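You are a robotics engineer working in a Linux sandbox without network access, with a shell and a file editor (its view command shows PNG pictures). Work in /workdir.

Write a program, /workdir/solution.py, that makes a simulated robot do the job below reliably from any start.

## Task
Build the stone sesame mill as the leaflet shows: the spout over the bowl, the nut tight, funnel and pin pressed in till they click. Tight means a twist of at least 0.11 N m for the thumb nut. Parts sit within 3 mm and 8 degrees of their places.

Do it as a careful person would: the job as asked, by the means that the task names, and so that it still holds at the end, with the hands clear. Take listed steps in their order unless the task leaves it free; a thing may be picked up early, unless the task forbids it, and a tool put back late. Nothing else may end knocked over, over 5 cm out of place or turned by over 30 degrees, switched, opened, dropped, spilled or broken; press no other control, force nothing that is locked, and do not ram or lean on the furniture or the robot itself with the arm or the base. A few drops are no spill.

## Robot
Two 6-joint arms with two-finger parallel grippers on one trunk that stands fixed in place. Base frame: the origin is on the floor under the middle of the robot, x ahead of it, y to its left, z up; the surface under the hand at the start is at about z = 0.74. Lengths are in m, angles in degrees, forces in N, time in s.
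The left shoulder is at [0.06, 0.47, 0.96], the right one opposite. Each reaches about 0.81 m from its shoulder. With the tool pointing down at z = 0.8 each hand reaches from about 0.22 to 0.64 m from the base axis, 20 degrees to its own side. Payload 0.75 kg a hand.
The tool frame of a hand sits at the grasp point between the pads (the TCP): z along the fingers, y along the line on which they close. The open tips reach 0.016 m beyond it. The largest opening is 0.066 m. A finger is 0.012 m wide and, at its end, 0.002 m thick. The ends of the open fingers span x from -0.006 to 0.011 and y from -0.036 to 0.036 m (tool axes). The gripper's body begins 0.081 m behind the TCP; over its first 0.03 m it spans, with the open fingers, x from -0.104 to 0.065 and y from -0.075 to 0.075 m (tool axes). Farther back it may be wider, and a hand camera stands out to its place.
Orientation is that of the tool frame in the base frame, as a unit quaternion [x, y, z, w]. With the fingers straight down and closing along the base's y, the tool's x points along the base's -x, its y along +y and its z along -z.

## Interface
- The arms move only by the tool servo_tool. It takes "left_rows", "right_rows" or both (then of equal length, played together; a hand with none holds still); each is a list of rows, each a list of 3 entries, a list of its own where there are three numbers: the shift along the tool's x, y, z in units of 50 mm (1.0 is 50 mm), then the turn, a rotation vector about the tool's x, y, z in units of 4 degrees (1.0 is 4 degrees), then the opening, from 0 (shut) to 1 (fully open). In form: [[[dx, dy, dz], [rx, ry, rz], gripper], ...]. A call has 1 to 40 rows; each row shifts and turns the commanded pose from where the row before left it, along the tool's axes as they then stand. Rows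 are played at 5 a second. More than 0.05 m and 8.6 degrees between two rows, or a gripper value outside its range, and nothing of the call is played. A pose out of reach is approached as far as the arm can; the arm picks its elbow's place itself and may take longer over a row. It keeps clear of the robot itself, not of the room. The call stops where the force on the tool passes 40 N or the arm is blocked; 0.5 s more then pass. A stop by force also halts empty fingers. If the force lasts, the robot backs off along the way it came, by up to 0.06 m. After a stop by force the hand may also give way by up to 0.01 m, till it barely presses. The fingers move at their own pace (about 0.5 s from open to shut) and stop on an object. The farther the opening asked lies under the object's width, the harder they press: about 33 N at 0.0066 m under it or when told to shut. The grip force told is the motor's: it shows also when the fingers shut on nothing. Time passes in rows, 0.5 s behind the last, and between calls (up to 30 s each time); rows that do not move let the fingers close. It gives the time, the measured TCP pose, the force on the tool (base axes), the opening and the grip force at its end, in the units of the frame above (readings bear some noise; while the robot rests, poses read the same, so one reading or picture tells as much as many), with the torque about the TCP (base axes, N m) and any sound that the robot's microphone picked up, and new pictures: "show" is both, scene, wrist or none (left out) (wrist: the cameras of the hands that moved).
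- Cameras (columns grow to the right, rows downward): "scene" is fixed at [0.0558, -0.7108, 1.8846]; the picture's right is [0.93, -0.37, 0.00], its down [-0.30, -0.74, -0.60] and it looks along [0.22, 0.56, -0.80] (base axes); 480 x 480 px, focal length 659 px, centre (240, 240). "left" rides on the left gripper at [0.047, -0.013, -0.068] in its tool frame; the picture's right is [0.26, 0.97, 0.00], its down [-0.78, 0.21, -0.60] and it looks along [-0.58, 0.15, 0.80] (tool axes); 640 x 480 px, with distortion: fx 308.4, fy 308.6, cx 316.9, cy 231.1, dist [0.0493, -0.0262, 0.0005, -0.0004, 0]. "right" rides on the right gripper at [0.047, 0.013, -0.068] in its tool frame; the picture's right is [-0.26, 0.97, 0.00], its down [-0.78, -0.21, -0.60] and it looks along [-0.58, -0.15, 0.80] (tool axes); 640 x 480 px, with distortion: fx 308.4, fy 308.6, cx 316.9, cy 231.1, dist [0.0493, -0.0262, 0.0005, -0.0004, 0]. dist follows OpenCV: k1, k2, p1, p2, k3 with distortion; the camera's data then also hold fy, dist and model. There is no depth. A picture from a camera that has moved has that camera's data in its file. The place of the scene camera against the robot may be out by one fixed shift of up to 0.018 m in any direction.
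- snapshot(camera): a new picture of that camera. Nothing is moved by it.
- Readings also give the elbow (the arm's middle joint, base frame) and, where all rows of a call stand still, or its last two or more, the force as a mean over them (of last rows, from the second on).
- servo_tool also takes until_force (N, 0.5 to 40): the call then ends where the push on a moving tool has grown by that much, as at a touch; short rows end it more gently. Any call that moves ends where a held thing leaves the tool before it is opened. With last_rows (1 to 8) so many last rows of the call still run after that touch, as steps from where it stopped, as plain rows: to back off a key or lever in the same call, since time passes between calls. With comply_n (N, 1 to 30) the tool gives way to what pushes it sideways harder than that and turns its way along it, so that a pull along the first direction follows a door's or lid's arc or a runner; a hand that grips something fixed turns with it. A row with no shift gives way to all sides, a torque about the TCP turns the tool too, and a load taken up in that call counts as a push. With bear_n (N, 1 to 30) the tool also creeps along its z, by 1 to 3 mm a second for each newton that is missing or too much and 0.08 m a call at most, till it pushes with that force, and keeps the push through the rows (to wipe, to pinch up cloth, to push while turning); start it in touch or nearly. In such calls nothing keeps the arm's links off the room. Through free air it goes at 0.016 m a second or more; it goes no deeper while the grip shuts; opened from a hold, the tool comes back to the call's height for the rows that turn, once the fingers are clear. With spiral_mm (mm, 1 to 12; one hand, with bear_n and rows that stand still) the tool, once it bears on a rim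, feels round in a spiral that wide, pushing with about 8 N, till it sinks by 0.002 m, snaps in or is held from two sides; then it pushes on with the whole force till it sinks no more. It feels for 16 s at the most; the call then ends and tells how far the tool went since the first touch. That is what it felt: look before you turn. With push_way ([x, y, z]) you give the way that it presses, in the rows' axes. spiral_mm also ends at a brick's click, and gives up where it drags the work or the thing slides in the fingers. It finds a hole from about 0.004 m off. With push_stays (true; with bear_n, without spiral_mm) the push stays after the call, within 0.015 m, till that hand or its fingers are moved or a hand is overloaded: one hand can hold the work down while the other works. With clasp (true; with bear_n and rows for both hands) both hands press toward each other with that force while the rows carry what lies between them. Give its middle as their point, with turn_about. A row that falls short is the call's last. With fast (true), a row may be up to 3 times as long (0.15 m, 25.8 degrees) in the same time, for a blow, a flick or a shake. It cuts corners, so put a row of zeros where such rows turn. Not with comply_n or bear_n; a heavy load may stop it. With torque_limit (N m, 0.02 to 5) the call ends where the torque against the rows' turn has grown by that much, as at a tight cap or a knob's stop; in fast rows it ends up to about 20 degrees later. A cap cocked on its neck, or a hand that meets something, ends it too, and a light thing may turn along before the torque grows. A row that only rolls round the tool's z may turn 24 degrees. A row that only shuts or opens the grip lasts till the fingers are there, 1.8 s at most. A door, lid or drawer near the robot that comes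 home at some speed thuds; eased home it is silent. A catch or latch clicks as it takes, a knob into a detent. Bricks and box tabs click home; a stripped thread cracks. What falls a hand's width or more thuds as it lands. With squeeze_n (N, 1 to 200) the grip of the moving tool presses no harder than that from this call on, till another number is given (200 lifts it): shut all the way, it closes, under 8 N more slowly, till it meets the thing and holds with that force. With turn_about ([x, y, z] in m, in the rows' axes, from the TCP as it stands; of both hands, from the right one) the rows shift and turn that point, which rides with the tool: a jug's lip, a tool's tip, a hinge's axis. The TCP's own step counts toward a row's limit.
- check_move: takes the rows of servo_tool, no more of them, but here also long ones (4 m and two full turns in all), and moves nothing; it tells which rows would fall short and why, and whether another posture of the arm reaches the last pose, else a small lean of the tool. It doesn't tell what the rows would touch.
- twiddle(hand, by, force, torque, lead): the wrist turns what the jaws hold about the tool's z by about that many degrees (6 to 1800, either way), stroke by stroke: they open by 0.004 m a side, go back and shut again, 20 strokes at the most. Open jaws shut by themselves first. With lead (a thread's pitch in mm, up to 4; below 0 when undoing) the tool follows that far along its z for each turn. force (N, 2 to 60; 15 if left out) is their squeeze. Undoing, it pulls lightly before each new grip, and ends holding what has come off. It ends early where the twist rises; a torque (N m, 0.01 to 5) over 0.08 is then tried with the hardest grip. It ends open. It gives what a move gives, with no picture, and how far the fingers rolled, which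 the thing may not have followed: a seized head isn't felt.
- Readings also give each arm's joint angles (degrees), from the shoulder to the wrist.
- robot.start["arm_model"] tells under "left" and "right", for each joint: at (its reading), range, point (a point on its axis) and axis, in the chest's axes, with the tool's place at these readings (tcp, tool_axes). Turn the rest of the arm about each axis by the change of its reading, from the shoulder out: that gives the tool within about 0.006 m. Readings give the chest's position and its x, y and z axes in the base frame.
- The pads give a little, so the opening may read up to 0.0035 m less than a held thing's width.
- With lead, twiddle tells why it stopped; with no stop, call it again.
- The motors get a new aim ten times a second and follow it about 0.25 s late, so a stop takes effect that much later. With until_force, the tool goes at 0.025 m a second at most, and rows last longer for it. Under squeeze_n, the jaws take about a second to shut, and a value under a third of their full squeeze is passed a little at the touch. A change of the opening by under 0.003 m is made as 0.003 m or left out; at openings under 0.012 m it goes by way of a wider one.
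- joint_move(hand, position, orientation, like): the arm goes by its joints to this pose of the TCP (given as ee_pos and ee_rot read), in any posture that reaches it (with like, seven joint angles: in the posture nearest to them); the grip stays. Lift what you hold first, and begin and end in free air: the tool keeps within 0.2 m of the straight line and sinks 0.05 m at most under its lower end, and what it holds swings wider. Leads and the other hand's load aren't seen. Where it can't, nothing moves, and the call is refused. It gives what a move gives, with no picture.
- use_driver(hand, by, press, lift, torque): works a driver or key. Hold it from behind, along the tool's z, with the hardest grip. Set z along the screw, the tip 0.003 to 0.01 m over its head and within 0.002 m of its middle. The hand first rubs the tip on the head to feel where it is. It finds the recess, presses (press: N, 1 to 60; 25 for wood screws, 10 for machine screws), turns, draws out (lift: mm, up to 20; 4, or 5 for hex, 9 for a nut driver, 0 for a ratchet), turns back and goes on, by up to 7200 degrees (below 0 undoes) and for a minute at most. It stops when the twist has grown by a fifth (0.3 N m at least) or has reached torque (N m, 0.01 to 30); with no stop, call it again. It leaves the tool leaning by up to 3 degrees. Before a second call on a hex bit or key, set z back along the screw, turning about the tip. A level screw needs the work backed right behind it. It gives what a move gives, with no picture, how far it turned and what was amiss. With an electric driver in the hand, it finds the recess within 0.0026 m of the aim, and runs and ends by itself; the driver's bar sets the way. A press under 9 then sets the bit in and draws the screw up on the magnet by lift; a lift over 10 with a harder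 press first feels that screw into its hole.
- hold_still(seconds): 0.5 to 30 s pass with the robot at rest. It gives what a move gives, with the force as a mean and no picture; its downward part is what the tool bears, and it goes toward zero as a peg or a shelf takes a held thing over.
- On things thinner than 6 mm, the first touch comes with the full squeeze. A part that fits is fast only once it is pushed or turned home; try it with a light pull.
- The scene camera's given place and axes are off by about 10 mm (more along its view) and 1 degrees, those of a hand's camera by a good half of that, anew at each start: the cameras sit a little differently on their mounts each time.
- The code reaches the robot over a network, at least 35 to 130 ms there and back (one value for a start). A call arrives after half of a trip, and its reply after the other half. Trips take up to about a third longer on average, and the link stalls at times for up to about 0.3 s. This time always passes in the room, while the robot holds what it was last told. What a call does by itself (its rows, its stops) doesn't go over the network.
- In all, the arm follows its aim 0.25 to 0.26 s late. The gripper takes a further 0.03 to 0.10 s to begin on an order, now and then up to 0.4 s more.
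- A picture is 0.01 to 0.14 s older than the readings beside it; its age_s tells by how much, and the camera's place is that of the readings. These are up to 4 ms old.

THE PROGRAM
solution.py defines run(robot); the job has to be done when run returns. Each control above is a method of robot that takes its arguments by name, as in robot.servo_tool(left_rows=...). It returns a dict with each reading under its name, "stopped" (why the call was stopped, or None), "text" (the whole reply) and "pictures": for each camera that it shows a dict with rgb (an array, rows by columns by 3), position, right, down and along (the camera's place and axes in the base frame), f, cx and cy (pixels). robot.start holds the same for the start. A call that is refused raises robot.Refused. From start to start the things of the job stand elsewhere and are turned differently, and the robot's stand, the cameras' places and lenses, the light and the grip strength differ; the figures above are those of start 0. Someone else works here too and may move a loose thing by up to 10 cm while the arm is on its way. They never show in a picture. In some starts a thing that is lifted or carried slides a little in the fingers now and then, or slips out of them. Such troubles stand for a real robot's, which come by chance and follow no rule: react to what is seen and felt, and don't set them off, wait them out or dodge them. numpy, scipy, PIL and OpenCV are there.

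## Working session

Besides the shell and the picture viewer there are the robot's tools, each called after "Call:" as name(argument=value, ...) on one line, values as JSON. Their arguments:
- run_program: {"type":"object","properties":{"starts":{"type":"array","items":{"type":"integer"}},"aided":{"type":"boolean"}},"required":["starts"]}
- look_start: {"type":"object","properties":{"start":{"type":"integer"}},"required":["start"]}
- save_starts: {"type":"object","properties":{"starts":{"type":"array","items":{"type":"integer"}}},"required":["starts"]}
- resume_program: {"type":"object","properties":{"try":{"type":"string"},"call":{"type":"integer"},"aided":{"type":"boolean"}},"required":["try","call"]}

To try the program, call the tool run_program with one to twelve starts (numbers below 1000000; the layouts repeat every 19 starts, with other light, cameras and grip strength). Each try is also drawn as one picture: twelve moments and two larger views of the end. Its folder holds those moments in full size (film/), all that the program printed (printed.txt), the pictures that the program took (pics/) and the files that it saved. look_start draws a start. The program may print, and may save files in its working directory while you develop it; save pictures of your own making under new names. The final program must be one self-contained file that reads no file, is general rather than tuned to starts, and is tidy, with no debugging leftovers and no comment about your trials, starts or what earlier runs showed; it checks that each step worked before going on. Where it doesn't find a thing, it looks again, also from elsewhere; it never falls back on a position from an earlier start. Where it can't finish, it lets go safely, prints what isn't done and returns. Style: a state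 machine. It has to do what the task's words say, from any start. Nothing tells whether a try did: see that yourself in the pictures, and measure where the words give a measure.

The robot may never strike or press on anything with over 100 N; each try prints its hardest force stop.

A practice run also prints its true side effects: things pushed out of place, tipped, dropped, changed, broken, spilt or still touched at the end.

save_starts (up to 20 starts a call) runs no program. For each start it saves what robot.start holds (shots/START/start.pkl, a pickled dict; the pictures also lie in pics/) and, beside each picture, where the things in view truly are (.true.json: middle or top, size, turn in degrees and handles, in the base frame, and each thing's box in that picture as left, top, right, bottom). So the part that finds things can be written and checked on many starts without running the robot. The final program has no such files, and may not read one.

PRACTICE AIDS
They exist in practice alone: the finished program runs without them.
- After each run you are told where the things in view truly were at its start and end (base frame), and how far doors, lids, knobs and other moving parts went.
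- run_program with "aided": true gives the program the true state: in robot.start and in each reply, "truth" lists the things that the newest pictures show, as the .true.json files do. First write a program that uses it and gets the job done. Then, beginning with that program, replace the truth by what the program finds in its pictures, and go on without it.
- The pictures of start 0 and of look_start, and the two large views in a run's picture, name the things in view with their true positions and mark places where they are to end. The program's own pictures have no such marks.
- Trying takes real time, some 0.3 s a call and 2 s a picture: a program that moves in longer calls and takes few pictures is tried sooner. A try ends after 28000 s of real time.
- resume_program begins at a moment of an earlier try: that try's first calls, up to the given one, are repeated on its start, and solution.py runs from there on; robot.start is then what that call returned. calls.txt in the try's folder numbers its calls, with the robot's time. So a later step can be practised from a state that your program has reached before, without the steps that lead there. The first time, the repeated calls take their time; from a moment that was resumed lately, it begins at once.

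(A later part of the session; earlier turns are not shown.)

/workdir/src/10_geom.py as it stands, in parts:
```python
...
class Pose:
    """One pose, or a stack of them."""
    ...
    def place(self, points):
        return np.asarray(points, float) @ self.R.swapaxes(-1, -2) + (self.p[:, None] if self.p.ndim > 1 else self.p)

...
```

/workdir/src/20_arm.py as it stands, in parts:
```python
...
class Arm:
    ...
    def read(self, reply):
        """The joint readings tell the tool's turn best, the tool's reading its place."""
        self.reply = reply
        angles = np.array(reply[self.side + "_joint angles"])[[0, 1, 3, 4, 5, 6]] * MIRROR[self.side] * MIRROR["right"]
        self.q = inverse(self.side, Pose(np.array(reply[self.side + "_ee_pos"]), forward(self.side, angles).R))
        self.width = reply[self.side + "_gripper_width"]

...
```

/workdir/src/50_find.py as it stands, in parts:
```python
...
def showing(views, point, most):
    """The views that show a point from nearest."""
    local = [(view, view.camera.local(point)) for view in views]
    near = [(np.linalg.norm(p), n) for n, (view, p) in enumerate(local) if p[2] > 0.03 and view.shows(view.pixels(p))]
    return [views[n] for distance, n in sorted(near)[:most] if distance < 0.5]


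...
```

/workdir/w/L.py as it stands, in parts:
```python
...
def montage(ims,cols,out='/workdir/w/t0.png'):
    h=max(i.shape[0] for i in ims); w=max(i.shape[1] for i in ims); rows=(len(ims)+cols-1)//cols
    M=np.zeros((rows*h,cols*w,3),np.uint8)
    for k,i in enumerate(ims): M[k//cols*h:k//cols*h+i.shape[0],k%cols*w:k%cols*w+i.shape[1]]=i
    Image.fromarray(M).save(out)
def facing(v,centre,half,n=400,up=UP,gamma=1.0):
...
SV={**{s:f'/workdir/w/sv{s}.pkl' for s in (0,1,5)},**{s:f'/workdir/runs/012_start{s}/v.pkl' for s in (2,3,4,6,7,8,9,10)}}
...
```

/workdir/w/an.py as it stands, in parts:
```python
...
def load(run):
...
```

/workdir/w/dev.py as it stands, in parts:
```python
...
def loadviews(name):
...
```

```bash
cd /workdir && cat src/45_fit.py src/50_find.py src/55_scene.py
```

```text
# ---------------------------------------------------------------- fitting a shape to pictures

OPPONENTS = np.array([[0.12, 0.21, 0.06], [0.6, -0.6, 0.0], [0.25, 0.25, -0.5]]).T


@dataclass
class Fit:
    pose: Pose
    support: float
    count: int
    covariance: np.ndarray


def freedom(shift, lift, tilt, spin, axis=UP):
    """Columns of likely shifts (mm) and turns (degrees): across and along an axis, and about it."""
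    frame = swing(UP, axis)
    return block_diag(frame * np.array([shift, shift, lift]) * MM, frame * np.radians([tilt, tilt, spin]))


def nudged(pose, pivot, change):
    return pose.turned(turn(np.degrees(change[3:])), pivot).moved(change[:3])


def edge_strips(shape, pose, view, camera, reach, others=(), only_wires=False):
    """For each visible piece of edge: the contrast across it at offsets of up to `reach` pixels,
    and how far it moves, in pixels, as the shape shifts and turns about its middle."""
    middle = pose.place([0, 0, shape.height / 2])
    scale = np.linalg.norm(camera.p - middle) / view.K[0, 0]
    points, tangents, wired = shape.edges(pose.local(camera.p), max(6 * scale, shape.radius / 20, shape.wire_length / 100))
    points, tangents = pose.place(points), tangents @ pose.R.T
    local = camera.local(points)
    pixels = view.pixels(local)
    along = (view.pixels(camera.local(points + 0.2 * scale * tangents)) - pixels) / 0.2
    keep = view.shows(pixels) & (local[:, 2] > 0.02) & (np.linalg.norm(along, axis=1) > 0.3) & (wired | (not only_wires))
    for other, place in others:
        keep[keep] = ~other.hides(place.local(points[keep]), place.local(camera.p))
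    if not keep.any():
        return np.zeros((0, 2 * reach + 1)), np.zeros((0, 6))
    points, local, pixels, along = points[keep], local[keep], pixels[keep], unit(along[keep])
    across = np.c_[-along[:, 1], along[:, 0]]
    line = pixels[:, None] + np.arange(-reach - 1, reach + 2)[:, None] * across[:, None]
    strip = sample(view.rgb, line[:, :, None] + np.array([-2.4, -1.2, 0, 1.2, 2.4])[:, None] * along[:, None, None])
    strip = strip.mean(2) @ OPPONENTS
    contrast = np.linalg.norm(strip[:, 2:] - strip[:, :-2], axis=2) * view.shows(line[:, 1:-1])
    gain = across * view.K.diagonal()[:2] / local[:, 2:]
    by_shift = np.c_[gain, -(gain * local[:, :2]).sum(1) / local[:, 2]] @ camera.R.T
    return contrast, np.c_[by_shift, np.cross(points - middle, by_shift)]


def gather_strips(shape, pose, sights, reach, others=(), only_wires=False):
    strips = [edge_strips(shape, pose, view, camera, reach, others, only_wires) for view, camera in sights]
    return np.vstack([np.zeros((0, 2 * reach + 1))] + [s[0] for s in strips]), np.vstack([np.zeros((0, 6))] + [s[1] for s in strips])


def edge_likeness(contrast):
    """Near 1 on the ridge of a clear edge, near 0 on plain or evenly grainy ground."""
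    usual = np.median(contrast, axis=1, keepdims=True)
    ridge = contrast / (ndimage.maximum_filter1d(contrast, 5, axis=1) + 1e-6)
    return ridge ** 2 * contrast ** 2 / (contrast ** 2 + (2.5 + 1.5 * usual) ** 2)


def search_step(likeness, slopes, random):
    """The change, in units of the allowed spread, that brings most of the pieces onto edges."""
    reach, rows = likeness.shape[1] // 2, np.arange(len(likeness))
    tries = random.normal(size=(500, slopes.shape[1])) * random.uniform(0.2, 1.3, (500, 1))
    tries[0] = 0
    for blur in (2.0, 1.5, 1.2, 0.9, 0.7, 0.5):
        table = np.pad(ndimage.gaussian_filter1d(likeness, blur, axis=1, mode="constant"), ((0, 0), (1, 1)))
        table /= np.percentile(table.max(1), 80) + 1e-6
        columns = np.clip(tries @ slopes.T + reach + 1.5, 0, 2 * reach + 2).astype(int)
        merit = table[rows, columns].mean(1) - 0.006 * (tries ** 2).sum(1)
        best = tries[np.argsort(-merit)[:24]]
        jitter = np.linalg.cholesky(np.linalg.inv(slopes.T @ slopes / len(slopes) / (0.5 * blur) ** 2
                                                  + 6 * np.eye(slopes.shape[1])))
        tries = np.vstack([best, np.repeat(best, 8, 0) + random.normal(size=(192, len(jitter))) @ jitter.T])
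    return best[0]


def nearest_ridge(contrast, reach):
    """Offset of the strongest edge within `reach` pixels of each piece, and how clear it is."""
    centre, rows = contrast.shape[1] // 2, np.arange(len(contrast))
    offsets = np.arange(-reach, reach + 1)
    peak = centre + offsets[(contrast[:, centre + offsets] * np.exp(-0.5 * (offsets / reach) ** 2)).argmax(1)]
    before, at, after = (contrast[rows, peak + k] for k in (-1, 0, 1))
    offset = peak - centre + np.clip(0.5 * (after - before) / np.maximum(2 * at - before - after, 1e-6), -0.5, 0.5)
    return offset, edge_likeness(contrast)[rows, peak] * (at >= np.maximum(before, after))


def fit_shape(shape, guess, sights, spread, others=(), searches=2):
    """Moves a shape from a guess, by about `spread`, till its edges lie on those in the pictures.

    `sights` pairs each view with its camera's pose in the frame of the guess.
    """
    random = np.random.default_rng(0)
    pose, gone = guess, np.zeros(spread.shape[1])
    for stage in range(searches + (2 if searches == 1 else 3)):
        contrast, slopes = gather_strips(shape, pose, sights, 16 if stage < searches else 6, others)
        if len(contrast) < 8:
            return Fit(guess, 0.0, 0, spread @ spread.T)
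        slopes = slopes @ spread
        if stage < searches:
            some = random.permutation(len(slopes))[:400]
            step = 0.5 ** stage * search_step(edge_likeness(contrast[some]), 0.5 ** stage * slopes[some], random)
        else:
            offset, clear = nearest_ridge(contrast, 2)
            step = np.zeros_like(gone)
            for _ in range(5):
                weight = clear / (1 + ((offset - slopes @ step) / 0.7) ** 2) * min(1.0, 40 / len(clear)) / 0.5 ** 2
                normal = slopes.T @ (weight[:, None] * slopes) + np.eye(len(gone))
                step = np.linalg.solve(normal, slopes.T @ (weight * offset) - gone)
        gone = gone + step
        pose = nudged(pose, pose.place([0, 0, shape.height / 2]), spread @ step)
    support = np.mean(clear * np.exp(-0.5 * ((offset - slopes @ step) / 0.8) ** 2))
    return Fit(pose, support, len(clear), spread @ np.linalg.inv(normal) @ spread.T)


def best_spin(shape, pose, sights, period, others=()):
    """Turns a shape about its axis to where its wires lie best on edges."""
    def merit(angle):
        contrast, _ = gather_strips(shape, pose @ upright([0, 0, 0], angle), sights, 6, others, only_wires=True)
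        return np.minimum(contrast[:, 5:8].max(1), 25).sum() / (len(contrast) + 5)

    return pose @ upright([0, 0, 0], max(np.arange(0, period, 4.0), key=merit))


def in_room(views):
    return [(view, view.camera) for view in views]


# ---------------------------------------------------------------- finding things on the table

AREA_CORNER, AREA_SIZE, CELL = np.array([0.17, -0.72]), np.array([0.64, 1.44]), 2 * MM


def area_spots(cell, height):
    axes = (AREA_CORNER[k] + cell * np.arange(round(AREA_SIZE[k] / cell)) for k in (0, 1))
    return np.stack(np.meshgrid(*axes, height, indexing="ij"), -1)[:, :, 0]


def cells_of(points):
    cells = np.round((np.asarray(points)[..., :2] - AREA_CORNER) / CELL)
    return tuple(np.moveaxis(np.clip(cells, 0, np.round(AREA_SIZE / CELL) - 1).astype(int), -1, 0))


def on_slab(kind, pose, points, margin=0.0):
    """Which points lie over the rectangle of a board or of the base."""
    corners, local = kind.shape.wires[:4, 0, :2], pose.local(points)[..., :2]
    return ((local > corners.min(0) - margin) & (local < corners.max(0) + margin)).all(-1)


def log_tones(rgb):
    red, green, blue = np.moveaxis(np.log(np.asarray(rgb, np.float32) + 4), -1, 0)
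    return np.stack([red - green, green - blue, (red + green + blue) / 3], -1)


def table_tones(view):
    """Tones at a grid of spots on the table's plane that the view shows."""
    local = view.camera.local(area_spots(8 * MM, TABLE_TOP)[10:64, 15:150].reshape(-1, 3))
    pixels = view.pixels(local)
    return log_tones(sample(view.rgb, pixels[None])[0][view.shows(pixels) & (local[:, 2] > 0.05)])


def colour_cast(views):
    """A camera's tone of the grey table, which is the brightest and least brown large surface."""
    tones = np.vstack([table_tones(view) for view in views])
    plain = tones @ [-3, -3, 1]
    return np.median(tones[plain > np.percentile(plain, 65)], 0)


def white_of(view):
    tones, cast = table_tones(view), view.arm.cast
    grey = tones[np.abs(tones[:, :2] - cast[:2]).max(1) < 0.05, 2]
    return np.r_[cast[:2], np.percentile(grey, 60) if len(grey) > 60 else cast[2]].astype(np.float32)


def tone_density(tones, tone):
    mean, spread = np.float32(tone)
    return (1 + (((tones - mean) / spread) ** 2).sum(-1) / 5) ** -4 / spread.prod()


class Mosaic:
    """Several views laid on one level plane: their tones, and the edges on which they agree."""

    def __init__(self, views, level, cell):
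        self.cell, self.spots = cell, area_spots(cell, level).astype(np.float32)
        size = self.spots.shape[:2]
        total, self.tones = np.zeros(size, np.float32), np.zeros((*size, 3), np.float32)
        self.edges = np.zeros((2, *size), np.float32)
        for view in views:
            camera = view.camera
            local = (self.spots - np.float32(camera.p)) @ np.float32(camera.R)
            pixels = view.pixels(local)
            shown = cv2.erode(np.uint8(view.shows(pixels) & (local[..., 2] > 0.05)), np.ones((5, 5), np.uint8))
            weight = shown * np.float32((camera.p[2] - level) ** 2 / np.einsum("ijk,ijk->ij", local, local)) ** 2
            tones = log_tones(sample(cv2.GaussianBlur(view.rgb, (0, 0), 400 * cell), pixels)) - white_of(view)
            dx, dy = (cv2.Sobel(tones, -1, *order, scale=0.25) for order in ((0, 1), (1, 0)))
            xx, yy, xy = (np.einsum("ijk,ijk->ij", a, b) for a, b in ((dx, dx), (dy, dy), (dx, dy)))
            self.edges += weight * np.array([xx - yy, 2 * xy]) / (xx + yy + 0.1 ** 2)
            self.tones += weight[..., None] * tones
            total += weight
        self.seen = total > 0.05
        self.edges /= total + 0.05
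        self.tones /= total[..., None] + 1e-6

    def chance(self, tone, boards):
        """How likely each cell has this tone rather than that of the ground there or of some coloured part."""
        wood = np.full(self.seen.shape, 0.0 if boards else 0.5, np.float32)
        for kind, pose in boards.items():
            wood += 0.5 * on_slab(kind, pose, self.spots, 5 * MM) + 0.5 * on_slab(kind, pose, self.spots, -5 * MM)
        rivals = [(wood + 0.02, WOOD_TONE), (np.abs(1.02 - wood), TABLE_TONE)]
        rivals += [(0.5, kind.tone) for kind in (pan, collar, funnel, grip)]
        own = tone_density(self.tones, tone)
        rest = sum(share * tone_density(self.tones, other) for share, other in rivals if other is not tone)
        return np.float32(own / (own + rest + 2) * self.seen)

    def match(self, chance, points, tangents):
        """For every cell: how well edges and tone there fit a thing with this outline from above."""
        half = int(np.abs(points[:, :2]).max() / self.cell) + 2
        cells = np.round(points[:, :2] / self.cell).astype(np.int32) + half
        doubled = 2 * np.arctan2(tangents[:, 0], -tangents[:, 1])
        agreement = 0
        for edges, part in zip(self.edges, (np.cos(doubled), np.sin(doubled))):
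            kernel = np.zeros((2 * half + 1,) * 2, np.float32)
            np.add.at(kernel, tuple(cells.T), part / (len(cells) + 20))
            agreement = agreement + cv2.filter2D(edges, -1, kernel, borderType=cv2.BORDER_CONSTANT)
        inside = cv2.fillConvexPoly(np.zeros_like(kernel), cv2.convexHull(cells[:, ::-1].copy()), 1)
        tone = cv2.filter2D(chance, -1, inside / inside.sum(), borderType=cv2.BORDER_CONSTANT)
        return np.maximum(agreement + 0.05, 0) * tone


def resting(kind, rotation, x, y):
    """The pose of a thing that is turned so and rests, on table or board, with its middle over x, y."""
    (r, z), axis = kind.shape.outline.T, rotation[:, 2]
    lowest = (z * axis[2] - r * np.hypot(axis[0], axis[1])).min() if kind in LOOSE else 4 * MM
    foot = np.array([x, y, 0]) - axis * [1, 1, 0] * kind.shape.height / 2
    return Pose(foot + UP * (TABLE_TOP + 4 * MM - lowest), rotation)


def attitudes(kind, tilts):
    if kind in FIXED:
        return [about_z(yaw) for yaw in range(0, kind.period, 4)]
    return [about_z(heading) @ about_y(tilt) for tilt in tilts
            for heading in range(0, 360, 360 if tilt % 180 == 0 else 60 if tilt < 50 else 20)]


def middle_of(kind, pose):
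    return pose.place([0, 0, kind.shape.height / 2])


def showing(views, point, most):
    """The views that show a point from nearest."""
    local = [(view, view.camera.local(point)) for view in views]
    near = [(np.linalg.norm(p), n) for n, (view, p) in enumerate(local) if p[2] > 0.03 and view.shows(view.pixels(p))]
    return [views[n] for distance, n in sorted(near)[:most] if distance < 0.5]


def fit_resting(kind, guess, sights, others=()):
    """Fits a loose thing about where a guess puts its middle, trying the ways in which it may rest there."""
    def attempt(pose, sights, searches):
        level = abs(pose.axis[2]) > 0.9995
        tilt = 0.5 if level else min(9.0, 0.2 / kind.shape.radius)
        fit = fit_shape(kind.shape, pose, sights, freedom(3, 3.5, tilt, 2 if kind.period else tilt), others, searches)
        return replace(fit, support=fit.support * (1.0 if level or kind.tilts[0] else 0.9))

    x, y, _ = middle_of(kind, guess)
    poses = [resting(kind, rotation, x, y) for rotation in attitudes(kind, kind.tilts)]
    rough = sorted((attempt(pose, sights[:2], 1) for pose in poses), key=lambda fit: -fit.support)
    best = max((attempt(pose, sights, 2) for pose in [guess, poses[0]] + [fit.pose for fit in rough[:3]]),
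               key=lambda fit: fit.support)
    if kind.period:
        return attempt(best_spin(kind.shape, best.pose, sights, kind.period, others), sights, 1)
    return best


class Finder:
    """Looks for things in a set of views. `boards` holds the poses of the boards as far as they are known."""

    def __init__(self, views, boards):
        self.views, self.boards, self.mosaics = views, boards, {}

    def mosaic(self, level, cell):
        level = round(level / 0.008 - 0.5) * 0.008 + 0.004
        if (level, cell) not in self.mosaics:
            self.mosaics[level, cell] = Mosaic(self.views, level, cell)
        return self.mosaics[level, cell]

    def guesses(self, kind, allowed):
        """The likeliest poses of a thing with their scores, at places apart from each other."""
        cell = CELL if kind in LOOSE and kind.shape.radius < 0.04 else 2 * CELL
        rotations = attitudes(kind, [tilt for tilt in kind.tilts if tilt == 0 or 60 < tilt < 100])
        best, which, chances = 0, 0, {}
        for number, rotation in enumerate(rotations):
            pose = resting(kind, rotation, 0, 0)
            points, tangents, _ = kind.shape.edges(pose.local([0, 0.001, 1.1]), cell)
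            points, tangents = pose.place(points), tangents @ rotation.T
            mosaic = self.mosaic(np.median(points[:, 2]), cell)
            if mosaic not in chances:
                chances[mosaic] = mosaic.chance(kind.tone, {} if kind in FIXED else self.boards)
            score = mosaic.match(chances[mosaic], points, tangents)
            best, which = np.maximum(best, score), np.where(score > best, number, which)
        best = best * allowed[cells_of(mosaic.spots)]
        peaks = np.argwhere((best == ndimage.maximum_filter(best, int(0.04 / cell))) & (best > max(0.02, 0.5 * best.max())))
        peaks = sorted(map(tuple, peaks), key=lambda peak: -best[peak])[:3]
        return [(resting(kind, rotations[which[peak]], *mosaic.spots[peak][:2]), best[peak]) for peak in peaks]

    def settle(self, kind, guess):
        if kind in LOOSE:
            return fit_resting(kind, guess, in_room(showing(self.views, middle_of(kind, guess), 4)))
        fits = [fit_shape(kind.shape, guess @ upright([0, 0, 0], yaw), in_room(self.views), freedom(4, 2, 0.2, 2))
                for yaw in ([0] if kind is base else range(0, kind.period, 90))]
        return max(fits, key=lambda fit: fit.support)

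    def find(self, kind, allowed):
        """The fit of a thing whose middle lies in the allowed cells of the area, or None."""
        fits = [(self.settle(kind, guess), score) for guess, score in self.guesses(kind, allowed)]
        self.log[:] = [(middle_of(kind, f.pose).round(3).tolist(), round(float(s), 3), round(float(f.support), 2), round(float(f.support * s ** 0.5), 3)) for f, s in fits]  # DEV
        fits = [(fit.support * score ** 0.5, fit) for fit, score in fits]
        merit, fit = max(fits, key=lambda entry: entry[0], default=(0.0, None))
        return fit if merit > 0.05 else None

    log = []  # DEV


# ---------------------------------------------------------------- what stands where

LEAFLET_SLOPE, COLUMN_RADIUS = 1.73, 0.09


def disc(radius):
    return cv2.getStructuringElement(cv2.MORPH_ELLIPSE, (2 * round(radius / CELL) + 1,) * 2)


class Scene:
    """The poses of the things, the extent of the table and the height of whatever else stands about."""

    def __init__(self):
        self.poses = {}
        self.spots = area_spots(CELL, TABLE_TOP)
        self.table = np.ones(self.spots.shape[:2], bool)
        self.clutter = np.zeros(self.spots.shape[:2], np.float32)

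    @property
    def boards(self):
        return {kind: self.poses[kind] for kind in (fittings_board, stone_board) if kind in self.poses}

    def distances(self, point):
        return np.linalg.norm(self.spots[..., :2] - point[:2], axis=-1)

    def map_table(self, mosaic):
        """The table is the hull of the largest stretch of plain grey."""
        plain = (mosaic.chance(TABLE_TONE, {}) > 0.5) & (np.hypot(*mosaic.edges) < 0.3)
        labels, _ = ndimage.label(cv2.morphologyEx(np.uint8(plain), cv2.MORPH_OPEN, disc(4 * MM)))
        sizes = np.bincount(labels.ravel())[1:]
        cells = np.argwhere(np.isin(labels, 1 + np.flatnonzero(sizes > 0.15 * sizes.max())))
        hull = cv2.fillConvexPoly(np.zeros(plain.shape, np.uint8), cv2.convexHull(np.int32(cells[:, ::-1])), 1)
        self.table = cv2.dilate(hull, disc(6 * MM)) > 0

    def map_clutter(self, marks):
        """Raises a slope under each leaflet that the surface marks show, and a wall beside the table."""
        beside = (cv2.dilate(np.uint8(self.table), disc(15 * MM)) == 0) & (self.spots[..., 0] > 0.3)
        self.clutter = np.where(beside, 0.81, 0.0)
        marks = marks[(marks[:, 2] > 0.8) & (marks[:, 2] < 1.05) & (marks[:, 0] > 0.5) & (marks[:, 0] < 1.0)]
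        marks = marks[np.linalg.norm((marks - self.poses[base].p)[:, :2], axis=1) > 0.06]
        while len(marks) >= 12:
            frames = about_z(np.arange(-40.0, 41.0))
            feet = frames[:, :2, 0] @ marks[:, :2].T - (marks[:, 2] - TABLE_TOP) / LEAFLET_SLOPE
            votes = np.array([(np.abs(row[:, None] - row) < 4 * MM).sum(1) for row in feet])
            best, mark = np.unravel_index(votes.argmax(), votes.shape)
            if votes.max() < 12:
                break
            across = (marks @ frames[best])[:, 1]
            low, high = np.percentile(across[np.abs(feet[best] - feet[best, mark]) < 4 * MM], [2, 98]) + [-0.08, 0.08]
            depth, side, _ = np.moveaxis(self.spots @ frames[best], -1, 0)
            slope = TABLE_TOP + np.minimum(LEAFLET_SLOPE * (depth - feet[best, mark] + 3 * MM), 0.3)
            self.clutter = np.maximum(self.clutter, slope * (side > low) * (side < high))
            marks = marks[(across < low) | (across > high)]

    def gaps(self, points, skip=()):
        """Distances from points to the nearest obstacle, up to some centimetres."""
        gaps = np.minimum(points[:, 2] - TABLE_TOP, 0.5 * (points[:, 2] - self.clutter[cells_of(points)]))
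        for shoulder in SHOULDER.values():
            gaps = np.minimum(gaps, np.hypot(*(points - shoulder)[:, :2].T) - COLUMN_RADIUS)
        for kind, pose in self.poses.items():
            if kind not in skip:
                size = np.hypot(kind.shape.extent, kind.shape.height / 2) + 0.025
                top = max(pose.p[2], pose.place([0, 0, kind.shape.height])[2]) + 0.05
                near = np.flatnonzero(points[:, 2] < top)
                near = near[(np.abs(points[near, :2] - middle_of(kind, pose)[:2]) < size).all(1)]
                gaps[near] = np.minimum(gaps[near], kind.shape.gap(pose.local(points[near])))
        return gaps

    def clearance(self, poses, cloud, skip=()):
        """For each of a stack of poses, the room left round a cloud of points (x, y, z, margin) that rides on it."""
        points = poses.place(cloud[:, :3])
        return (self.gaps(points.reshape(-1, 3), skip).reshape(points.shape[:2]) - cloud[:, 3]).min(1)

    def room_for(self, kind):
        """The cells in which the middle of a thing may lie, given where the others are."""
        allowed = self.table & (self.clutter < TABLE_TOP + 0.015)
        for other, pose in self.poses.items():
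            if other is not kind and other in FIXED and (kind in FIXED or other is base):
                allowed &= ~on_slab(other, pose, self.spots, 0.05 if kind in FIXED else 0.0)
            elif other is not kind and other in LOOSE and kind in LOOSE:
                allowed &= self.distances(middle_of(other, pose)) > other.shape.radius + 0.5 * kind.shape.radius
        return allowed
```

```bash
cd /workdir && cat src/60_plan.py src/70_work.py w/dev.py w/e4.py w/L.py w/det.py; nproc; free -g
```

```text
# ---------------------------------------------------------------- planning grasps and views

HEADINGS = np.arange(0, 360, 10)
PAD_MIDDLE = 3 * MM
SIGHT = unit([-0.42, 0.0, 0.91])


def hand_cloud(width):
    """Points on the fingers, the gripper's body and the wrist, each with the room that it needs."""
    depths = np.array([16.5, 13, 9, 4, -1, -7, -13, -20, -28, -36, -44, -53, -62])
    corners = finger_corners(width, depths)
    fingers = np.concatenate([corners, (corners + corners[:, :, [1, 3, 0, 2]]) / 2], 2).reshape(-1, 3)
    face = [(x, y, -81) for x in np.linspace(-104, 65, 12) for y in np.linspace(-75, 75, 11)]
    back = [(x, y, -115) for x in np.linspace(-104, 65, 5) for y in np.linspace(-75, 75, 5)]
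    wrist = np.vstack([ring(55, z, count=8) for z in (-160, -210)])
    body = np.vstack([face, back, wrist]) * MM
    return np.vstack([np.c_[fingers, 1 * MM + 0.07 * (16.5 * MM - fingers[:, 2])], np.c_[body, np.full(len(body), 9 * MM)]])


@dataclass(frozen=True)
class Hold:
    """How a part is held: with the fingers closing across its axis on a band of this width.

    `spots` pair a height on its axis with the tool z that meets it, in mm, the best first;
    `leans` are the angles between axis and fingers.
    """
    width: float
    spots: tuple
    leans: tuple
    squeeze: float
    weight: float = 0.0

    @property
    def opening(self):
        return min(self.width + 0.013, FULL_OPENING)

    @cached_property
    def grasps(self):
        """Tool poses in the part's frame, by style and heading, and what speaks against each style."""
        styles = [(height * MM, depth * MM, lean, 0.08 * rank + 0.004 * abs(lean) + 0.1 * (lean < 0))
                  for rank, (height, depth) in enumerate(self.spots) for lean in self.leans]
        axes = np.array([leaning(HEADINGS, lean) for _, _, lean, _ in styles])
        places = np.array([UP * height - turns @ [PAD_MIDDLE, 0, depth] for turns, (height, depth, _, _) in zip(axes, styles)])
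        return Pose(places.reshape(-1, 3), axes.reshape(-1, 3, 3)), np.array([style[3] for style in styles])


STEEP = (0, 10, 20, 28, 35, 40, 45, 50, -15, -28)
FLAT = STEEP + (57, 63, 70, -40, -48, -56)
HOLDS = {
    bowl: Hold(0.058, ((32, 4), (32, 8)), STEEP, 20, 0.6),
    pan: Hold(0.0396, ((11.5, 14), (13, 14)), STEEP, 200, 2.5),
    bed: Hold(0.0302, ((32, 13), (33.5, 13)), STEEP, 200, 5.0),
    runner: Hold(0.040, ((36.5, 12), (38.5, 12)), STEEP, 200, 6.0),
    collar: Hold(0.026, ((8, 13), (9.5, 13)), STEEP, 20),
    nut: Hold(0.030, ((10, 11), (12, 13)), STEEP, 20),
    funnel: Hold(0.033, ((38, 9), (38, 12.5)), FLAT, 20),
    pin: Hold(0.010, ((30, 12.5), (40, 12.5), (40, 14)), FLAT, 200),
    grip: Hold(0.0222, ((33, 8), (36, 12)), FLAT, 20),
}


def squared(kind, pose):
    """A round part's pose, turned about its own axis so that its y is level."""
    if kind.period:
        return pose
    return Pose(pose.p, about_z(bearing(pose.axis)) @ about_y(angle_between(pose.axis, UP)))


class Planner:
    def __init__(self, arms, scene):
        self.arms, self.scene = arms, scene

    def rise(self, kind, pose):
        """How far a part has to be lifted from a pose to be free of all beneath it."""
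        points = pose.place(kind.shape.skin(4 * MM)[0])
        lifts = np.arange(0.03, 0.16, 0.004)
        blocked = [lift for lift in lifts if self.scene.gaps(points + lift * UP, [kind]).min() < 0.014]
        return max(blocked, default=0.03) + 0.004

    def merits(self, kind, pose):
        """How well each arm can take or leave a part at a pose, by style and heading; 0 or less where it can't."""
        hold, rise = HOLDS[kind], self.rise(kind, pose)
        tools = pose @ hold.grasps[0]
        reach = []
        for arm in self.arms:
            low, high = arm.joints_for(tools), arm.joints_for(tools.moved(rise * UP))
            margin = np.minimum(joint_margin(low), joint_margin(high))
            reach.append(np.where(np.abs(low - high).max(1) < 50, np.minimum(margin / 15, 1), -1))
        room, chosen = np.full(len(tools.p), -1.0), np.flatnonzero(np.max(reach, 0) > 0)
        wide, shut = hand_cloud(hold.opening), hand_cloud(hold.width)
        own = kind.shape.gap(hold.grasps[0][chosen].place(wide[:, :3]).reshape(-1, 3)).reshape(len(chosen), len(wide))
        room[chosen] = (own - wide[:, 3]).min(1)
        for cloud, lift in ((wide, 0.0), (shut, 0.0), (wide, 0.012), (wide, 0.028)):
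            chosen = chosen[room[chosen] > 0]
            room[chosen] = np.minimum(room[chosen], self.scene.clearance(tools[chosen].moved(lift * UP), cloud, [kind]))
        room, reach = np.minimum(room / (1.5 * MM), 1), np.array(reach)
        return np.where((room > 0) & (reach > 0), 1 + np.sqrt(np.abs(room)) + np.sqrt(np.abs(reach)), -9).reshape(2, -1, len(HEADINGS))

    def pair(self, kind, taking, leaving):
        """The best grasp for a move, given the merits at both ends: worth, arm, grasp and the part's turn on the way."""
        turns = np.arange(0, len(HEADINGS), (kind.period or 10) // 10)
        leaving = np.stack([np.roll(leaving, -k, 2) for k in turns], -1)
        worth = taking[..., None] + leaving - HOLDS[kind].grasps[1][:, None, None]
        arm, style, heading, k = np.unravel_index(worth.argmax(), worth.shape)
        return worth.max(), self.arms[arm], HOLDS[kind].grasps[0][style * len(HEADINGS) + heading], 10.0 * turns[k]

    def direct(self, kind, goal):
        pose = self.scene.poses[kind] = squared(kind, self.scene.poses[kind])
        worth, arm, grasp, spin = self.pair(kind, self.merits(kind, pose), self.merits(kind, goal))
        return worth, arm, grasp, goal @ upright([0, 0, 0], spin)

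    def vantages(self, arm, target, distance, wishes):
        """For each wished heading (from the arm's own) and lean, the nearest free tool pose that shows the target."""
        headings, leans, scales = (grid.ravel() for grid in np.meshgrid(np.arange(-90, 91, 10), np.arange(-25, 56, 5), [1, 1.25, 1.6]))
        axes = leaning(bearing(target - SHOULDER[arm.side]) + headings, leans)
        tools = Pose(target - (axes @ (CAMERA_PLACE[arm.side] + distance * scales[:, None] * SIGHT)[..., None])[..., 0], axes)
        free = np.flatnonzero(joint_margin(arm.joints_for(tools)) > 3)
        free = free[self.scene.clearance(tools[free], hand_cloud(FULL_OPENING)) > 0.015]
        chosen = [free[np.argmin(np.hypot(headings[free] - heading, leans[free] - lean) + 50 * scales[free])]
                  for heading, lean in wishes if len(free)]
        return [tools[k] for k in dict.fromkeys(chosen)]

    def route(self, arm, end, cloud, skip=(), pace=1.0):
        """Postures that ease from the present one to another, arching over whatever stands between."""
        count = int(1.3 * len(arm.between(arm.goal, end)) / pace) + 2
        shares = (1 - np.cos(np.linspace(0, np.pi, count + 1)))[:, None] / 2
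        arch, best = np.sqrt(np.abs(np.sin(np.pi * shares))) * [0, -1, 0, 0, 0, 0], None
        for height in (0, 2, 4, 7, 10, 14, 19, 25):
            postures = arm.goal + shares * (end - arm.goal) + height * arch
            tools = arm.tool_at(postures)
            room = self.scene.clearance(tools, cloud, skip)
            gone = [np.linalg.norm(tools.p - tools.p[k], axis=1) for k in (0, -1)]
            spare = (room - np.minimum(0.02, np.minimum(room[0] + 0.1 * gone[0], room[-1] + 0.1 * gone[1]))).min()
            if best is None or spare > best[0]:
                best = spare, postures[1:]
            if spare > -2 * MM:
                break
        return best[1]


# ---------------------------------------------------------------- the work

# Survey poses of the left hand: x, y, heading, lean and sideways tilt. The right hand's are their mirror images.
SURVEY = [(0.34, 0.19, -15, -20, 5), (0.37, 0.12, 65, -15, 20), (0.49, 0.07, 45, -25, 20), (0.51, 0.25, -80, -15, 0),
          (0.47, 0.52, -90, -20, -15), (0.32, 0.5, -85, -25, -10), (0.4, 0.55, -20, -25, 15), (0.36, 0.45, -10, -25, -20),
          (0.31, 0.44, 20, -15, 25)]
SURVEY_POSTURES = [inverse("left", Pose(np.array([x, y, 1.0]), leaning(heading, lean) @ turn([tilt, 0, 0])))
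                   for x, y, heading, lean, tilt in SURVEY]
PARKED = inverse("left", Pose(np.array([0.28, 0.55, 1.1]), leaning(10, 0)))


@dataclass(frozen=True)
class Seat:
    """Where a part belongs: on which thing, how far along that one's x and z, and how far above it first meets it (mm)."""
    on: Kind
    x: float
    z: float
    entry: float


SEATS = {bowl: Seat(base, 110, 22, 8), pan: Seat(base, 0, 66, 106), bed: Seat(base, 0, 80, 92),
         runner: Seat(base, 0, 104, 68), collar: Seat(base, 0, 146, 26), nut: Seat(base, 0, 158, 14),
         funnel: Seat(runner, -36, 16.3, 12), pin: Seat(runner, 36, 16.1, 12), grip: Seat(pin, 0, 16, 40)}


class Worker:
    def __init__(self, robot):
        self.arms = [Arm(robot, side) for side in ("left", "right")]
        self.scene = Scene()
        self.planner = Planner(self.arms, self.scene)

    def park(self, arm):
        posture = PARKED * MIRROR[arm.side]
        if np.abs(arm.goal - posture).max() > 1:
            arm.follow(self.planner.route(arm, posture, hand_cloud(arm.width)), rest=0)

    def travel(self, arm, posture, carried=None):
        for other in self.arms:
            if other is not arm:
                self.park(other)
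        cloud, skip = hand_cloud(arm.opening if carried is None else arm.width), []
        if carried is not None:
            kind, held = carried
            points = held.place(kind.shape.skin(6 * MM)[0])
            cloud, skip = np.vstack([cloud, np.c_[points, np.zeros(len(points))]]), [kind]
        if arm.adrift:
            arm.anchor()
        if not arm.follow(self.planner.route(arm, posture, cloud, skip, 1.0 if carried is None else 0.6), rest=2):
            raise Trouble("the arm was stopped on its way")
        arm.learn()

    def look(self, arm, target, distance, wishes):
        views = []
        for tool in self.planner.vantages(arm, target, distance, wishes):
            self.travel(arm, arm.joints_for(tool))
            views.append(arm.snapshot())
        return views

    def survey(self):
        views = []
        for arm, postures in zip(self.arms, (SURVEY_POSTURES, SURVEY_POSTURES[::-1])):
            for posture in postures:
                self.travel(arm, posture * MIRROR[arm.side])
                views.append(arm.snapshot())
        return views

    def others(self, kind):
        """The things that may hide part of this one."""
        return [(other.shape, pose) for other, pose in self.scene.poses.items() if other is not kind and other.shape.radius
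                and np.linalg.norm((pose.p - self.scene.poses[kind].p)[:2]) < 0.15]

    def refit(self, kind, views, spread, searches=1):
        fit = fit_shape(kind.shape, self.scene.poses[kind], in_room(views), spread, self.others(kind), searches)
        plog('   refit', kind.name, 'sup %.2f n %d' % (fit.support, fit.count), 'moved', ((fit.pose.p - self.scene.poses[kind].p) * 1e3).round(1), turn_of(fit.pose.R @ self.scene.poses[kind].R.T).round(1))  # DEV
        return fit

    def goal(self, kind):
        seat = SEATS[kind]
        return self.scene.poses[seat.on] @ upright([seat.x * MM, 0, seat.z * MM])
import pickle, time, os, json
np.set_printoptions(precision=4, suppress=True, linewidth=170)
def plog(*a):
    with open('log.txt','a') as f: print(*a,file=f)
TRUTH={}
class Tap:
    "counts calls and keeps the truth"
    def __init__(s,robot):
        s.r=robot; s.start=robot.start; s.Refused=robot.Refused; s.n=0; s.note(robot.start); s.pics=[]
    def note(s,rep):
        for t in rep.get('truth',[]) or []: TRUTH[t['name']]=t
    def __getattr__(s,name):
        f=getattr(s.r,name)
        def call(**kw):
            rep=f(**kw); s.n+=1; s.note(rep)
            t=rep.get('text','')
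            odd=[l for l in t.split('\n') if not l.startswith(('left_','right_','chest','time','taken')) and 'joints allow' not in l]
            if odd or rep.get('stopped'): plog('   call',s.n,name,'stopped:',rep.get('stopped'),odd)
            return rep
        return call
def strip(arm):
    a=object.__new__(Arm); a.__dict__.update({k:v for k,v in arm.__dict__.items() if k not in('robot','reply')}); return a
def dumpviews(name,arms,views,**extra):
    A={a.side:{k:v for k,v in a.__dict__.items() if k not in('robot','reply','mount')}|{'mount':(a.mount.p,a.mount.R)} for a in arms}
    V=[dict(side=v.arm.side,K=v.K,rgb=cv2.imencode('.png',v.rgb)[1],q=v.q,width=v.width) for v in views]
    pickle.dump(dict(arms=A,views=V,truth=dict(TRUTH),**extra),open(name,'wb'))
def loadviews(name):
    D=pickle.load(open(name,'rb')); arms={}
    for s,d in D['arms'].items():
        a=object.__new__(Arm); a.__dict__.update(d); a.mount=Pose(*d['mount']); arms[s]=a
    V=[]
    for d in D['views']:
        v=object.__new__(View); v.arm=arms[d['side']]; v.K=d['K']; v.rgb=cv2.imdecode(d['rgb'],1); v.q=d['q']; v.width=d['width']; V.append(v)
    return arms,V,D
def truth_rel(robot,names):
    TRUTH.clear(); robot.snapshot(camera='scene')
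    if 'mill base' not in TRUTH: plog('   no base in truth'); return
    b=TRUTH['mill base']; B=upright(np.array(b['centre'])-about_z(b['yaw'])[:,0]*.035-[0,0,.086],b['yaw'])
    plog('   TRUTH base',b['centre'],b['yaw'],b['tilt'],*['| %s %s yaw %.0f tilt %d'%(n,(B.local(t['centre'])*1e3).round(0),wrapped(t['yaw']-b['yaw']),t['tilt']) for n,t in TRUTH.items() if n in names])
TN={bowl:'sesame bowl',pan:'catch pan',bed:'furrowed millstone',runner:'runner stone',collar:'brass collar',nut:'thumb nut',funnel:'copper funnel',pin:'handle pin',grip:'wooden grip'}
def st(arm,tag): plog('   ',tag,'lag',(arm.lag*1e3).round(1),'dq',(arm.q-arm.goal).round(2),'sag',arm.sag.round(2),'F',arm.reply[arm.side+'_force'],'w %.1f'%(arm.width*1e3),'n',arm.robot.n)
def run(robot):
    robot=Tap(robot); W=Worker(robot); sc=W.scene; t0=time.time(); keep=[]
    views=W.survey(); calibrate(W.arms,views,10); e,marks=calibrate(W.arms,views,.7)
    for a in W.arms: a.cast=colour_cast([v for v in views if v.arm is a])
    F=Finder(views,{}); sc.map_table(F.mosaic(TABLE_TOP,CELL))
    for k in FIXED+LOOSE:
        F.boards=sc.boards; f=F.find(k,sc.room_for(k))
        if f: sc.poses[k]=f.pose
        if k is base: sc.map_clutter(marks)
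    bv=[v for a in W.arms[::-1] for v in W.look(a,sc.poses[base].place([0,0,.11]),.19,[(-35,15),(0,32),(35,15)])]
    e,_=calibrate(W.arms,views+bv,.7); sc.poses[base]=W.refit(base,bv,freedom(2,2,.3,1),2).pose
    plog('survey done',e,time.time()-t0,robot.n); keep+=bv
    try:
      for kind in (bowl,pan,bed,runner,collar):
        hold=HOLDS[kind]; w,arm,grasp,goal=W.planner.direct(kind,W.goal(kind)); plog(kind.name,w,arm.side,'lean',angle_between(grasp.axis,-UP))
        vs=W.look(arm,middle_of(kind,sc.poses[kind]),.11+1.2*kind.shape.radius,[(-35,5),(35,5)])
        f=fit_resting(kind,sc.poses[kind],in_room(vs),W.others(kind)); plog('   inspect sup %.2f'%f.support,'moved',((f.pose.p-sc.poses[kind].p)*1e3).round(1),'tilt',angle_between(f.pose.axis,UP)); sc.poses[kind]=f.pose
        w,arm,grasp,goal=W.planner.direct(kind,W.goal(kind)); plog(kind.name,w,arm.side,'lean',angle_between(grasp.axis,-UP))
        if w<0: continue
        rise=W.planner.rise(kind,sc.poses[kind]); tool=sc.poses[kind]@grasp
        arm.opening=hold.opening; W.travel(arm,arm.joints_for(tool.moved(UP*(rise+.012)))); st(arm,'hover')
        arm.glide(tool.moved(UP*.03)); st(arm,'30'); arm.settle(1*MM,2*MM); st(arm,'settled')
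        v=arm.snapshot(); keep.append(v); f=W.refit(kind,[v],freedom(1.5,1,.3,.5)); sc.poses[kind]=f.pose; tool=f.pose@grasp
        for h in (.015,.005,0): arm.glide(tool.moved(UP*h)); st(arm,h); arm.learn()
        arm.settle(.7*MM,.7*MM); st(arm,'settled'); v=arm.snapshot(); keep.append(v); f=W.refit(kind,[v],freedom(1,1,.3,.5))
        held=v.tool.inverse()@f.pose
        arm.grip(0,hold.squeeze); st(arm,'shut'); plog('   finger force',arm.reply[arm.side+'_finger_force'])
        arm.load=hold.weight; arm.glide(tool.moved(UP*rise),rest=2); st(arm,'lifted'); arm.learn()
        def inhand(held):
            v=arm.snapshot(); keep.append(v); f=fit_shape(kind.shape,held,[(v,arm.camera_mount())],freedom(1.5,1.5,2,1,held.axis))
            plog('   in hand sup %.2f'%f.support,(held.p*1e3).round(1),'moved',((f.pose.p-held.p)*1e3).round(1),turn_of(f.pose.R@held.R.T).round(1),'sd',(np.sqrt(np.diag(f.covariance))*[1e3,1e3,1e3,57,57,57]).round(2)); return f.pose
        held=inhand(held)
        rise=W.planner.rise(kind,goal); tool=goal@held.inverse(); seat=SEATS[kind]
        W.travel(arm,arm.joints_for(tool.moved(UP*(rise+.008))),(kind,held)); st(arm,'over'); arm.settle(1*MM,2*MM); st(arm,'settled')
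        held=inhand(held); tool=goal@held.inverse()
        arm.glide(tool.moved(UP*(seat.entry*MM+.010))); st(arm,'entry+10'); arm.settle(); st(arm,'settled')
        if kind in (pan,bed,runner):
            ob=next(a for a in W.arms if a is not arm); ovs=[]; sg=1 if ob.side=='right' else -1
            for tl in W.planner.vantages(ob,sc.poses[base].place([0,0,.17]),.2,[(10*sg,35),(-45*sg,35)]):
                ob.follow(W.planner.route(ob,ob.joints_for(tl),hand_cloud(.066)),rest=2); ovs.append(ob.snapshot())
            W.park(ob); keep+=ovs; sc.poses[kind]=arm.pose@held
            W.refit(kind,ovs,freedom(2,3,1,1),2); W.refit(base,ovs,freedom(1,1,.2,.5),1); plog('   expected off',(goal.local(sc.poses[kind].p)*1e3).round(1))
        arm.glide(tool.moved(UP*(seat.entry*MM+.003))); arm.settle(); st(arm,'entry+3')
        stuck=0
        while stuck<2:
            h=(arm.pose.p-tool.p)[2]; arm.glide(tool.moved(UP*max(h-.008-.004*stuck,-.005))); h2=(arm.pose.p-tool.p)[2]; st(arm,'h %.1f'%(h2*1e3))
            stuck=stuck+1 if h-h2<.001 else 0
        arm.load=0; arm.glide(tool.moved(UP*h2)); st(arm,'eased')
        arm.grip(hold.opening); st(arm,'open'); arm.glide(tool.moved(UP*rise),rest=0); sc.poses[kind]=goal
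        vs=W.look(arm,middle_of(kind,goal),.17,[(-30,20),(30,20)]); keep+=vs; W.refit(kind,vs,freedom(1.5,3,1,3),2); W.refit(base,vs,freedom(1,1,.2,.5))
        W.park(arm); truth_rel(robot,[TN[kind]]); plog('time',time.time()-t0,robot.n)
        if h2>.005: break
    finally:
        dumpviews('v.pkl',W.arms,keep,poses={k.name:(p.p,p.R) for k,p in sc.poses.items()})
import glob,sys
for _f in sorted(glob.glob('/workdir/src/*.py'))+['/workdir/w/dev.py']: exec(compile(open(_f).read(),_f,'exec'))
from PIL import Image, ImageDraw
def montage(ims,cols,out='/workdir/w/t0.png'):
    h=max(i.shape[0] for i in ims); w=max(i.shape[1] for i in ims); rows=(len(ims)+cols-1)//cols
    M=np.zeros((rows*h,cols*w,3),np.uint8)
    for k,i in enumerate(ims): M[k//cols*h:k//cols*h+i.shape[0],k%cols*w:k%cols*w+i.shape[1]]=i
    Image.fromarray(M).save(out)
def facing(v,centre,half,n=400,up=UP,gamma=1.0):
    "re-rendered picture looking straight at centre, world up on top; returns image and projector"
    c=v.camera; z=unit(np.array(centre)-c.p); x=unit(np.cross(z,up)); y=np.cross(z,x); R=np.c_[x,y,z]
    f=n/2/half*np.linalg.norm(np.array(centre)-c.p); K=np.array([[f,0,n/2],[0,f,n/2],[0,0,1]])
    H=v.K@c.R.T@R@np.linalg.inv(K)
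    im=cv2.warpPerspective(v.rgb,H,(n,n),flags=cv2.WARP_INVERSE_MAP|cv2.INTER_CUBIC)
    if gamma!=1: im=(255*(im/255.)**gamma).astype(np.uint8)
    def pr(P):
        L=(np.asarray(P)-c.p)@R; return L[...,:2]/L[...,2:]*f+n/2
    return im,pr
NAME={'sesame bowl':'BOWL','catch pan':'PAN','furrowed millstone':'BED','runner stone':'RUNNER','brass collar':'COLLAR','thumb nut':'NUT','copper funnel':'FUNNEL','handle pin':'PIN','wooden grip':'GRIP','mill base':'BASE'}
def overlay(v,shape,pose,half,n=480,cam=None,gamma=.75,centre=None):
    c=pose.place([0,0,shape.height/2]) if centre is None else centre
    im,pr=facing(v,c,half,n,gamma=gamma); im=im.copy()
    P,T,w=shape.edges(pose.local(v.camera.p),half/22); P=pose.place(P); ok=v.shows(v.project(P))
    for p,o in zip(pr(P),ok):
        if np.abs(p).max()<5000: cv2.circle(im,(int(p[0]*16),int(p[1]*16)),14,(0,255,0) if o else (255,0,0),-1,cv2.LINE_AA,4)
    return im
def sees(v,p,dmax=.35):
    L=v.camera.local(p); return L[2]>.03 and np.linalg.norm(L)<dmax and v.shows(v.pixels(L))
def tilt_of(pose): return angle_between(pose.axis,UP)
def truth_fit(n,t,V,dmax=.42):
    sh=globals()[NAME[n]]; c=np.array(t['centre'])
    if n=='catch pan': c=c-about_z(t['yaw'])[:,0]*.014
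    vs=[v for v in V if sees(v,c,dmax)]; best=None
    for az in (range(0,360,30) if t['tilt']>3 else [0]):
        R=about_z(az)@about_y(t['tilt']) if t['tilt']>3 else about_z(t['yaw']); g=Pose(c-R[:,2]*sh.height/2,R)
        if not vs: return None,vs,None
        f=fit_shape(sh,g,in_room(vs),freedom(3,2,1,8 if t['tilt']>3 else 1,UP) if t['tilt']<=3 else freedom(3,2,4,10))
        if best is None or f.support>best.support: best=f
    return best,vs,(best.pose.place([0,0,sh.height/2])-c)*1e3
def truth_report(V,T):
    for n in NAME:
        if n in T and n not in('mill base','handle pin','copper funnel'):
            f,vs,d=truth_fit(n,T[n],V)
            if f: print('    %-20s'%n,T[n]['centre'],len(vs),'sup %.2f'%f.support,d.round(1))
SV={**{s:f'/workdir/w/sv{s}.pkl' for s in (0,1,5)},**{s:f'/workdir/runs/012_start{s}/v.pkl' for s in (2,3,4,6,7,8,9,10)}}
def tune(build,par,cases,keys=None,steps=(1,.5,.25),spread=None,rounds=2):
    "cases: [pose, views]; coordinate ascent on support"
    spread=freedom(.6,.6,.4,.6) if spread is None else spread
    def ev(p,keep=False):
        sh=build(**p); s=0
        for c in cases:
            f=fit_shape(sh,c[0],in_room(c[1]),spread,searches=0); s+=f.support
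            if keep: c[0]=f.pose
        return s/len(cases)
    ev(par,True); best=ev(par); print('start %.3f'%best)
    for st in steps:
        for r in range(rounds):
            for k in keys or par:
                for d in (st,-st):
                    while True:
                        p=dict(par); p[k]+=d; s=ev(p)
                        if s>best+.0005: par,best=p,s
                        else: break
            ev(par,True); best=ev(par)
        print('%.3f'%best,{k:round(v,2) for k,v in par.items()})
    return par
exec(open('w/L.py').read())
GT=pickle.load(open('w/gt.pkl','rb')); ims=[]
for s in map(int,sys.argv[1:]):
    arms,V,D=loadviews(SV[s]); V=V[:18]
    for a in arms.values(): a.cast=colour_cast([v for v in V if v.arm is a])
    sc=Scene(); F=Finder(V,{}); t0=time.time(); line=''; sc.map_table(F.mosaic(.74,CELL))
    for k in FIXED+LOOSE:
        S=next(n for n in GT[s] if globals()[n] is k.shape); g=Pose(*GT[s][S]); t=time.time(); F.boards=sc.boards
        f=F.find(k,sc.room_for(k))
        if f is None: print(s,k.name,'NONE',Finder.log); continue
        sc.poses[k]=f.pose; d=np.linalg.norm(middle_of(k,f.pose)-middle_of(k,g))*1e3; a=angle_between(f.pose.axis,g.axis); y=wrapped(bearing(g.R.T@f.pose.R[:,0]),k.period) if k.period else 0
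        if k is base: sc.map_clutter(D['points'])
        line+=' %s %.2f'%(S[:4],max(l[-1] for l in Finder.log))
        if d>2.5 or a>6 or abs(y)>6: print('  ',s,k.name,'d %.1f a %.1f y %.1f'%(d,a,y),'tilt %.0f/%.0f'%(tilt_of(f.pose),tilt_of(g)),middle_of(k,g).round(3),Finder.log if d>2.5 or a>20 else '')
        elif len(Finder.log)>1: line+='[%.2f]'%sorted(l[-1] for l in Finder.log)[-2]
    print(s,'%.0fs'%(time.time()-t0),line,flush=True)
    m=F.mosaic(.74,CELL); t=m.tones; g=t[...,2]-(t[...,0]-t[...,1])/3; rgb=np.clip(170*np.exp(np.dstack([g+t[...,0],g,g-t[...,1]])),0,255); rgb[~sc.table,2]=255; rgb[sc.clutter>.745,1]=0
    ims.append(np.uint8(rgb[::-1,::-1][::2,::2]))
montage(ims,3,f'w/t{sys.argv[1]}.png')
2
               total        used        free      shared  buff/cache   available
Mem:               3           0           3           0           0           3
Swap:              0           0           0
```

```bash
cd /workdir && export OMP_NUM_THREADS=1 && cat > w/t.py <<'EOF'
exec(open('w/L.py').read())
GT=pickle.load(open('w/gt.pkl','rb')); ims=[]
for s in (0,2,3,4):
    arms,V,D=loadviews(SV[s]); g=Pose(*GT[s]['RUNNER'])
    for v in showing(V,g.place([0,0,.028]),3):
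        ims.append(facing(v,g.place([0,0,.028]),.06,330)[0])
    print(s,len(V),[t for n,t in D['truth'].items() if 'runner' in n])
montage(ims,4)
EOF
python w/t.py; ls start0/pics shots | head -30
```

```text
0 24 [{'name': 'runner stone', 'centre': [0.54, 0.243, 0.769], 'size': [0.1, 0.1, 0.042], 'yaw': 79.0, 'tilt': 0, 'foot_top_z': [0.748, 0.79]}]
2 24 [{'name': 'runner stone', 'centre': [0.566, 0.256, 0.769], 'size': [0.1, 0.1, 0.042], 'yaw': -91.0, 'tilt': 0, 'foot_top_z': [0.748, 0.79]}]
3 24 [{'name': 'runner stone', 'centre': [0.491, 0.231, 0.769], 'size': [0.1, 0.1, 0.042], 'yaw': 93.0, 'tilt': 0, 'foot_top_z': [0.748, 0.79]}]
4 24 [{'name': 'runner stone', 'centre': [0.549, 0.312, 0.769], 'size': [0.1, 0.1, 0.042], 'yaw': -92.0, 'tilt': 0, 'foot_top_z': [0.748, 0.79]}]
shots:
0
1
10
11
12
13
14
15
16
17
18
2
3
4
5
6
7
8
9

start0/pics:
000_left.json
000_left.png
000_right.json
000_right.png
000_scene.json
000_scene.png
```

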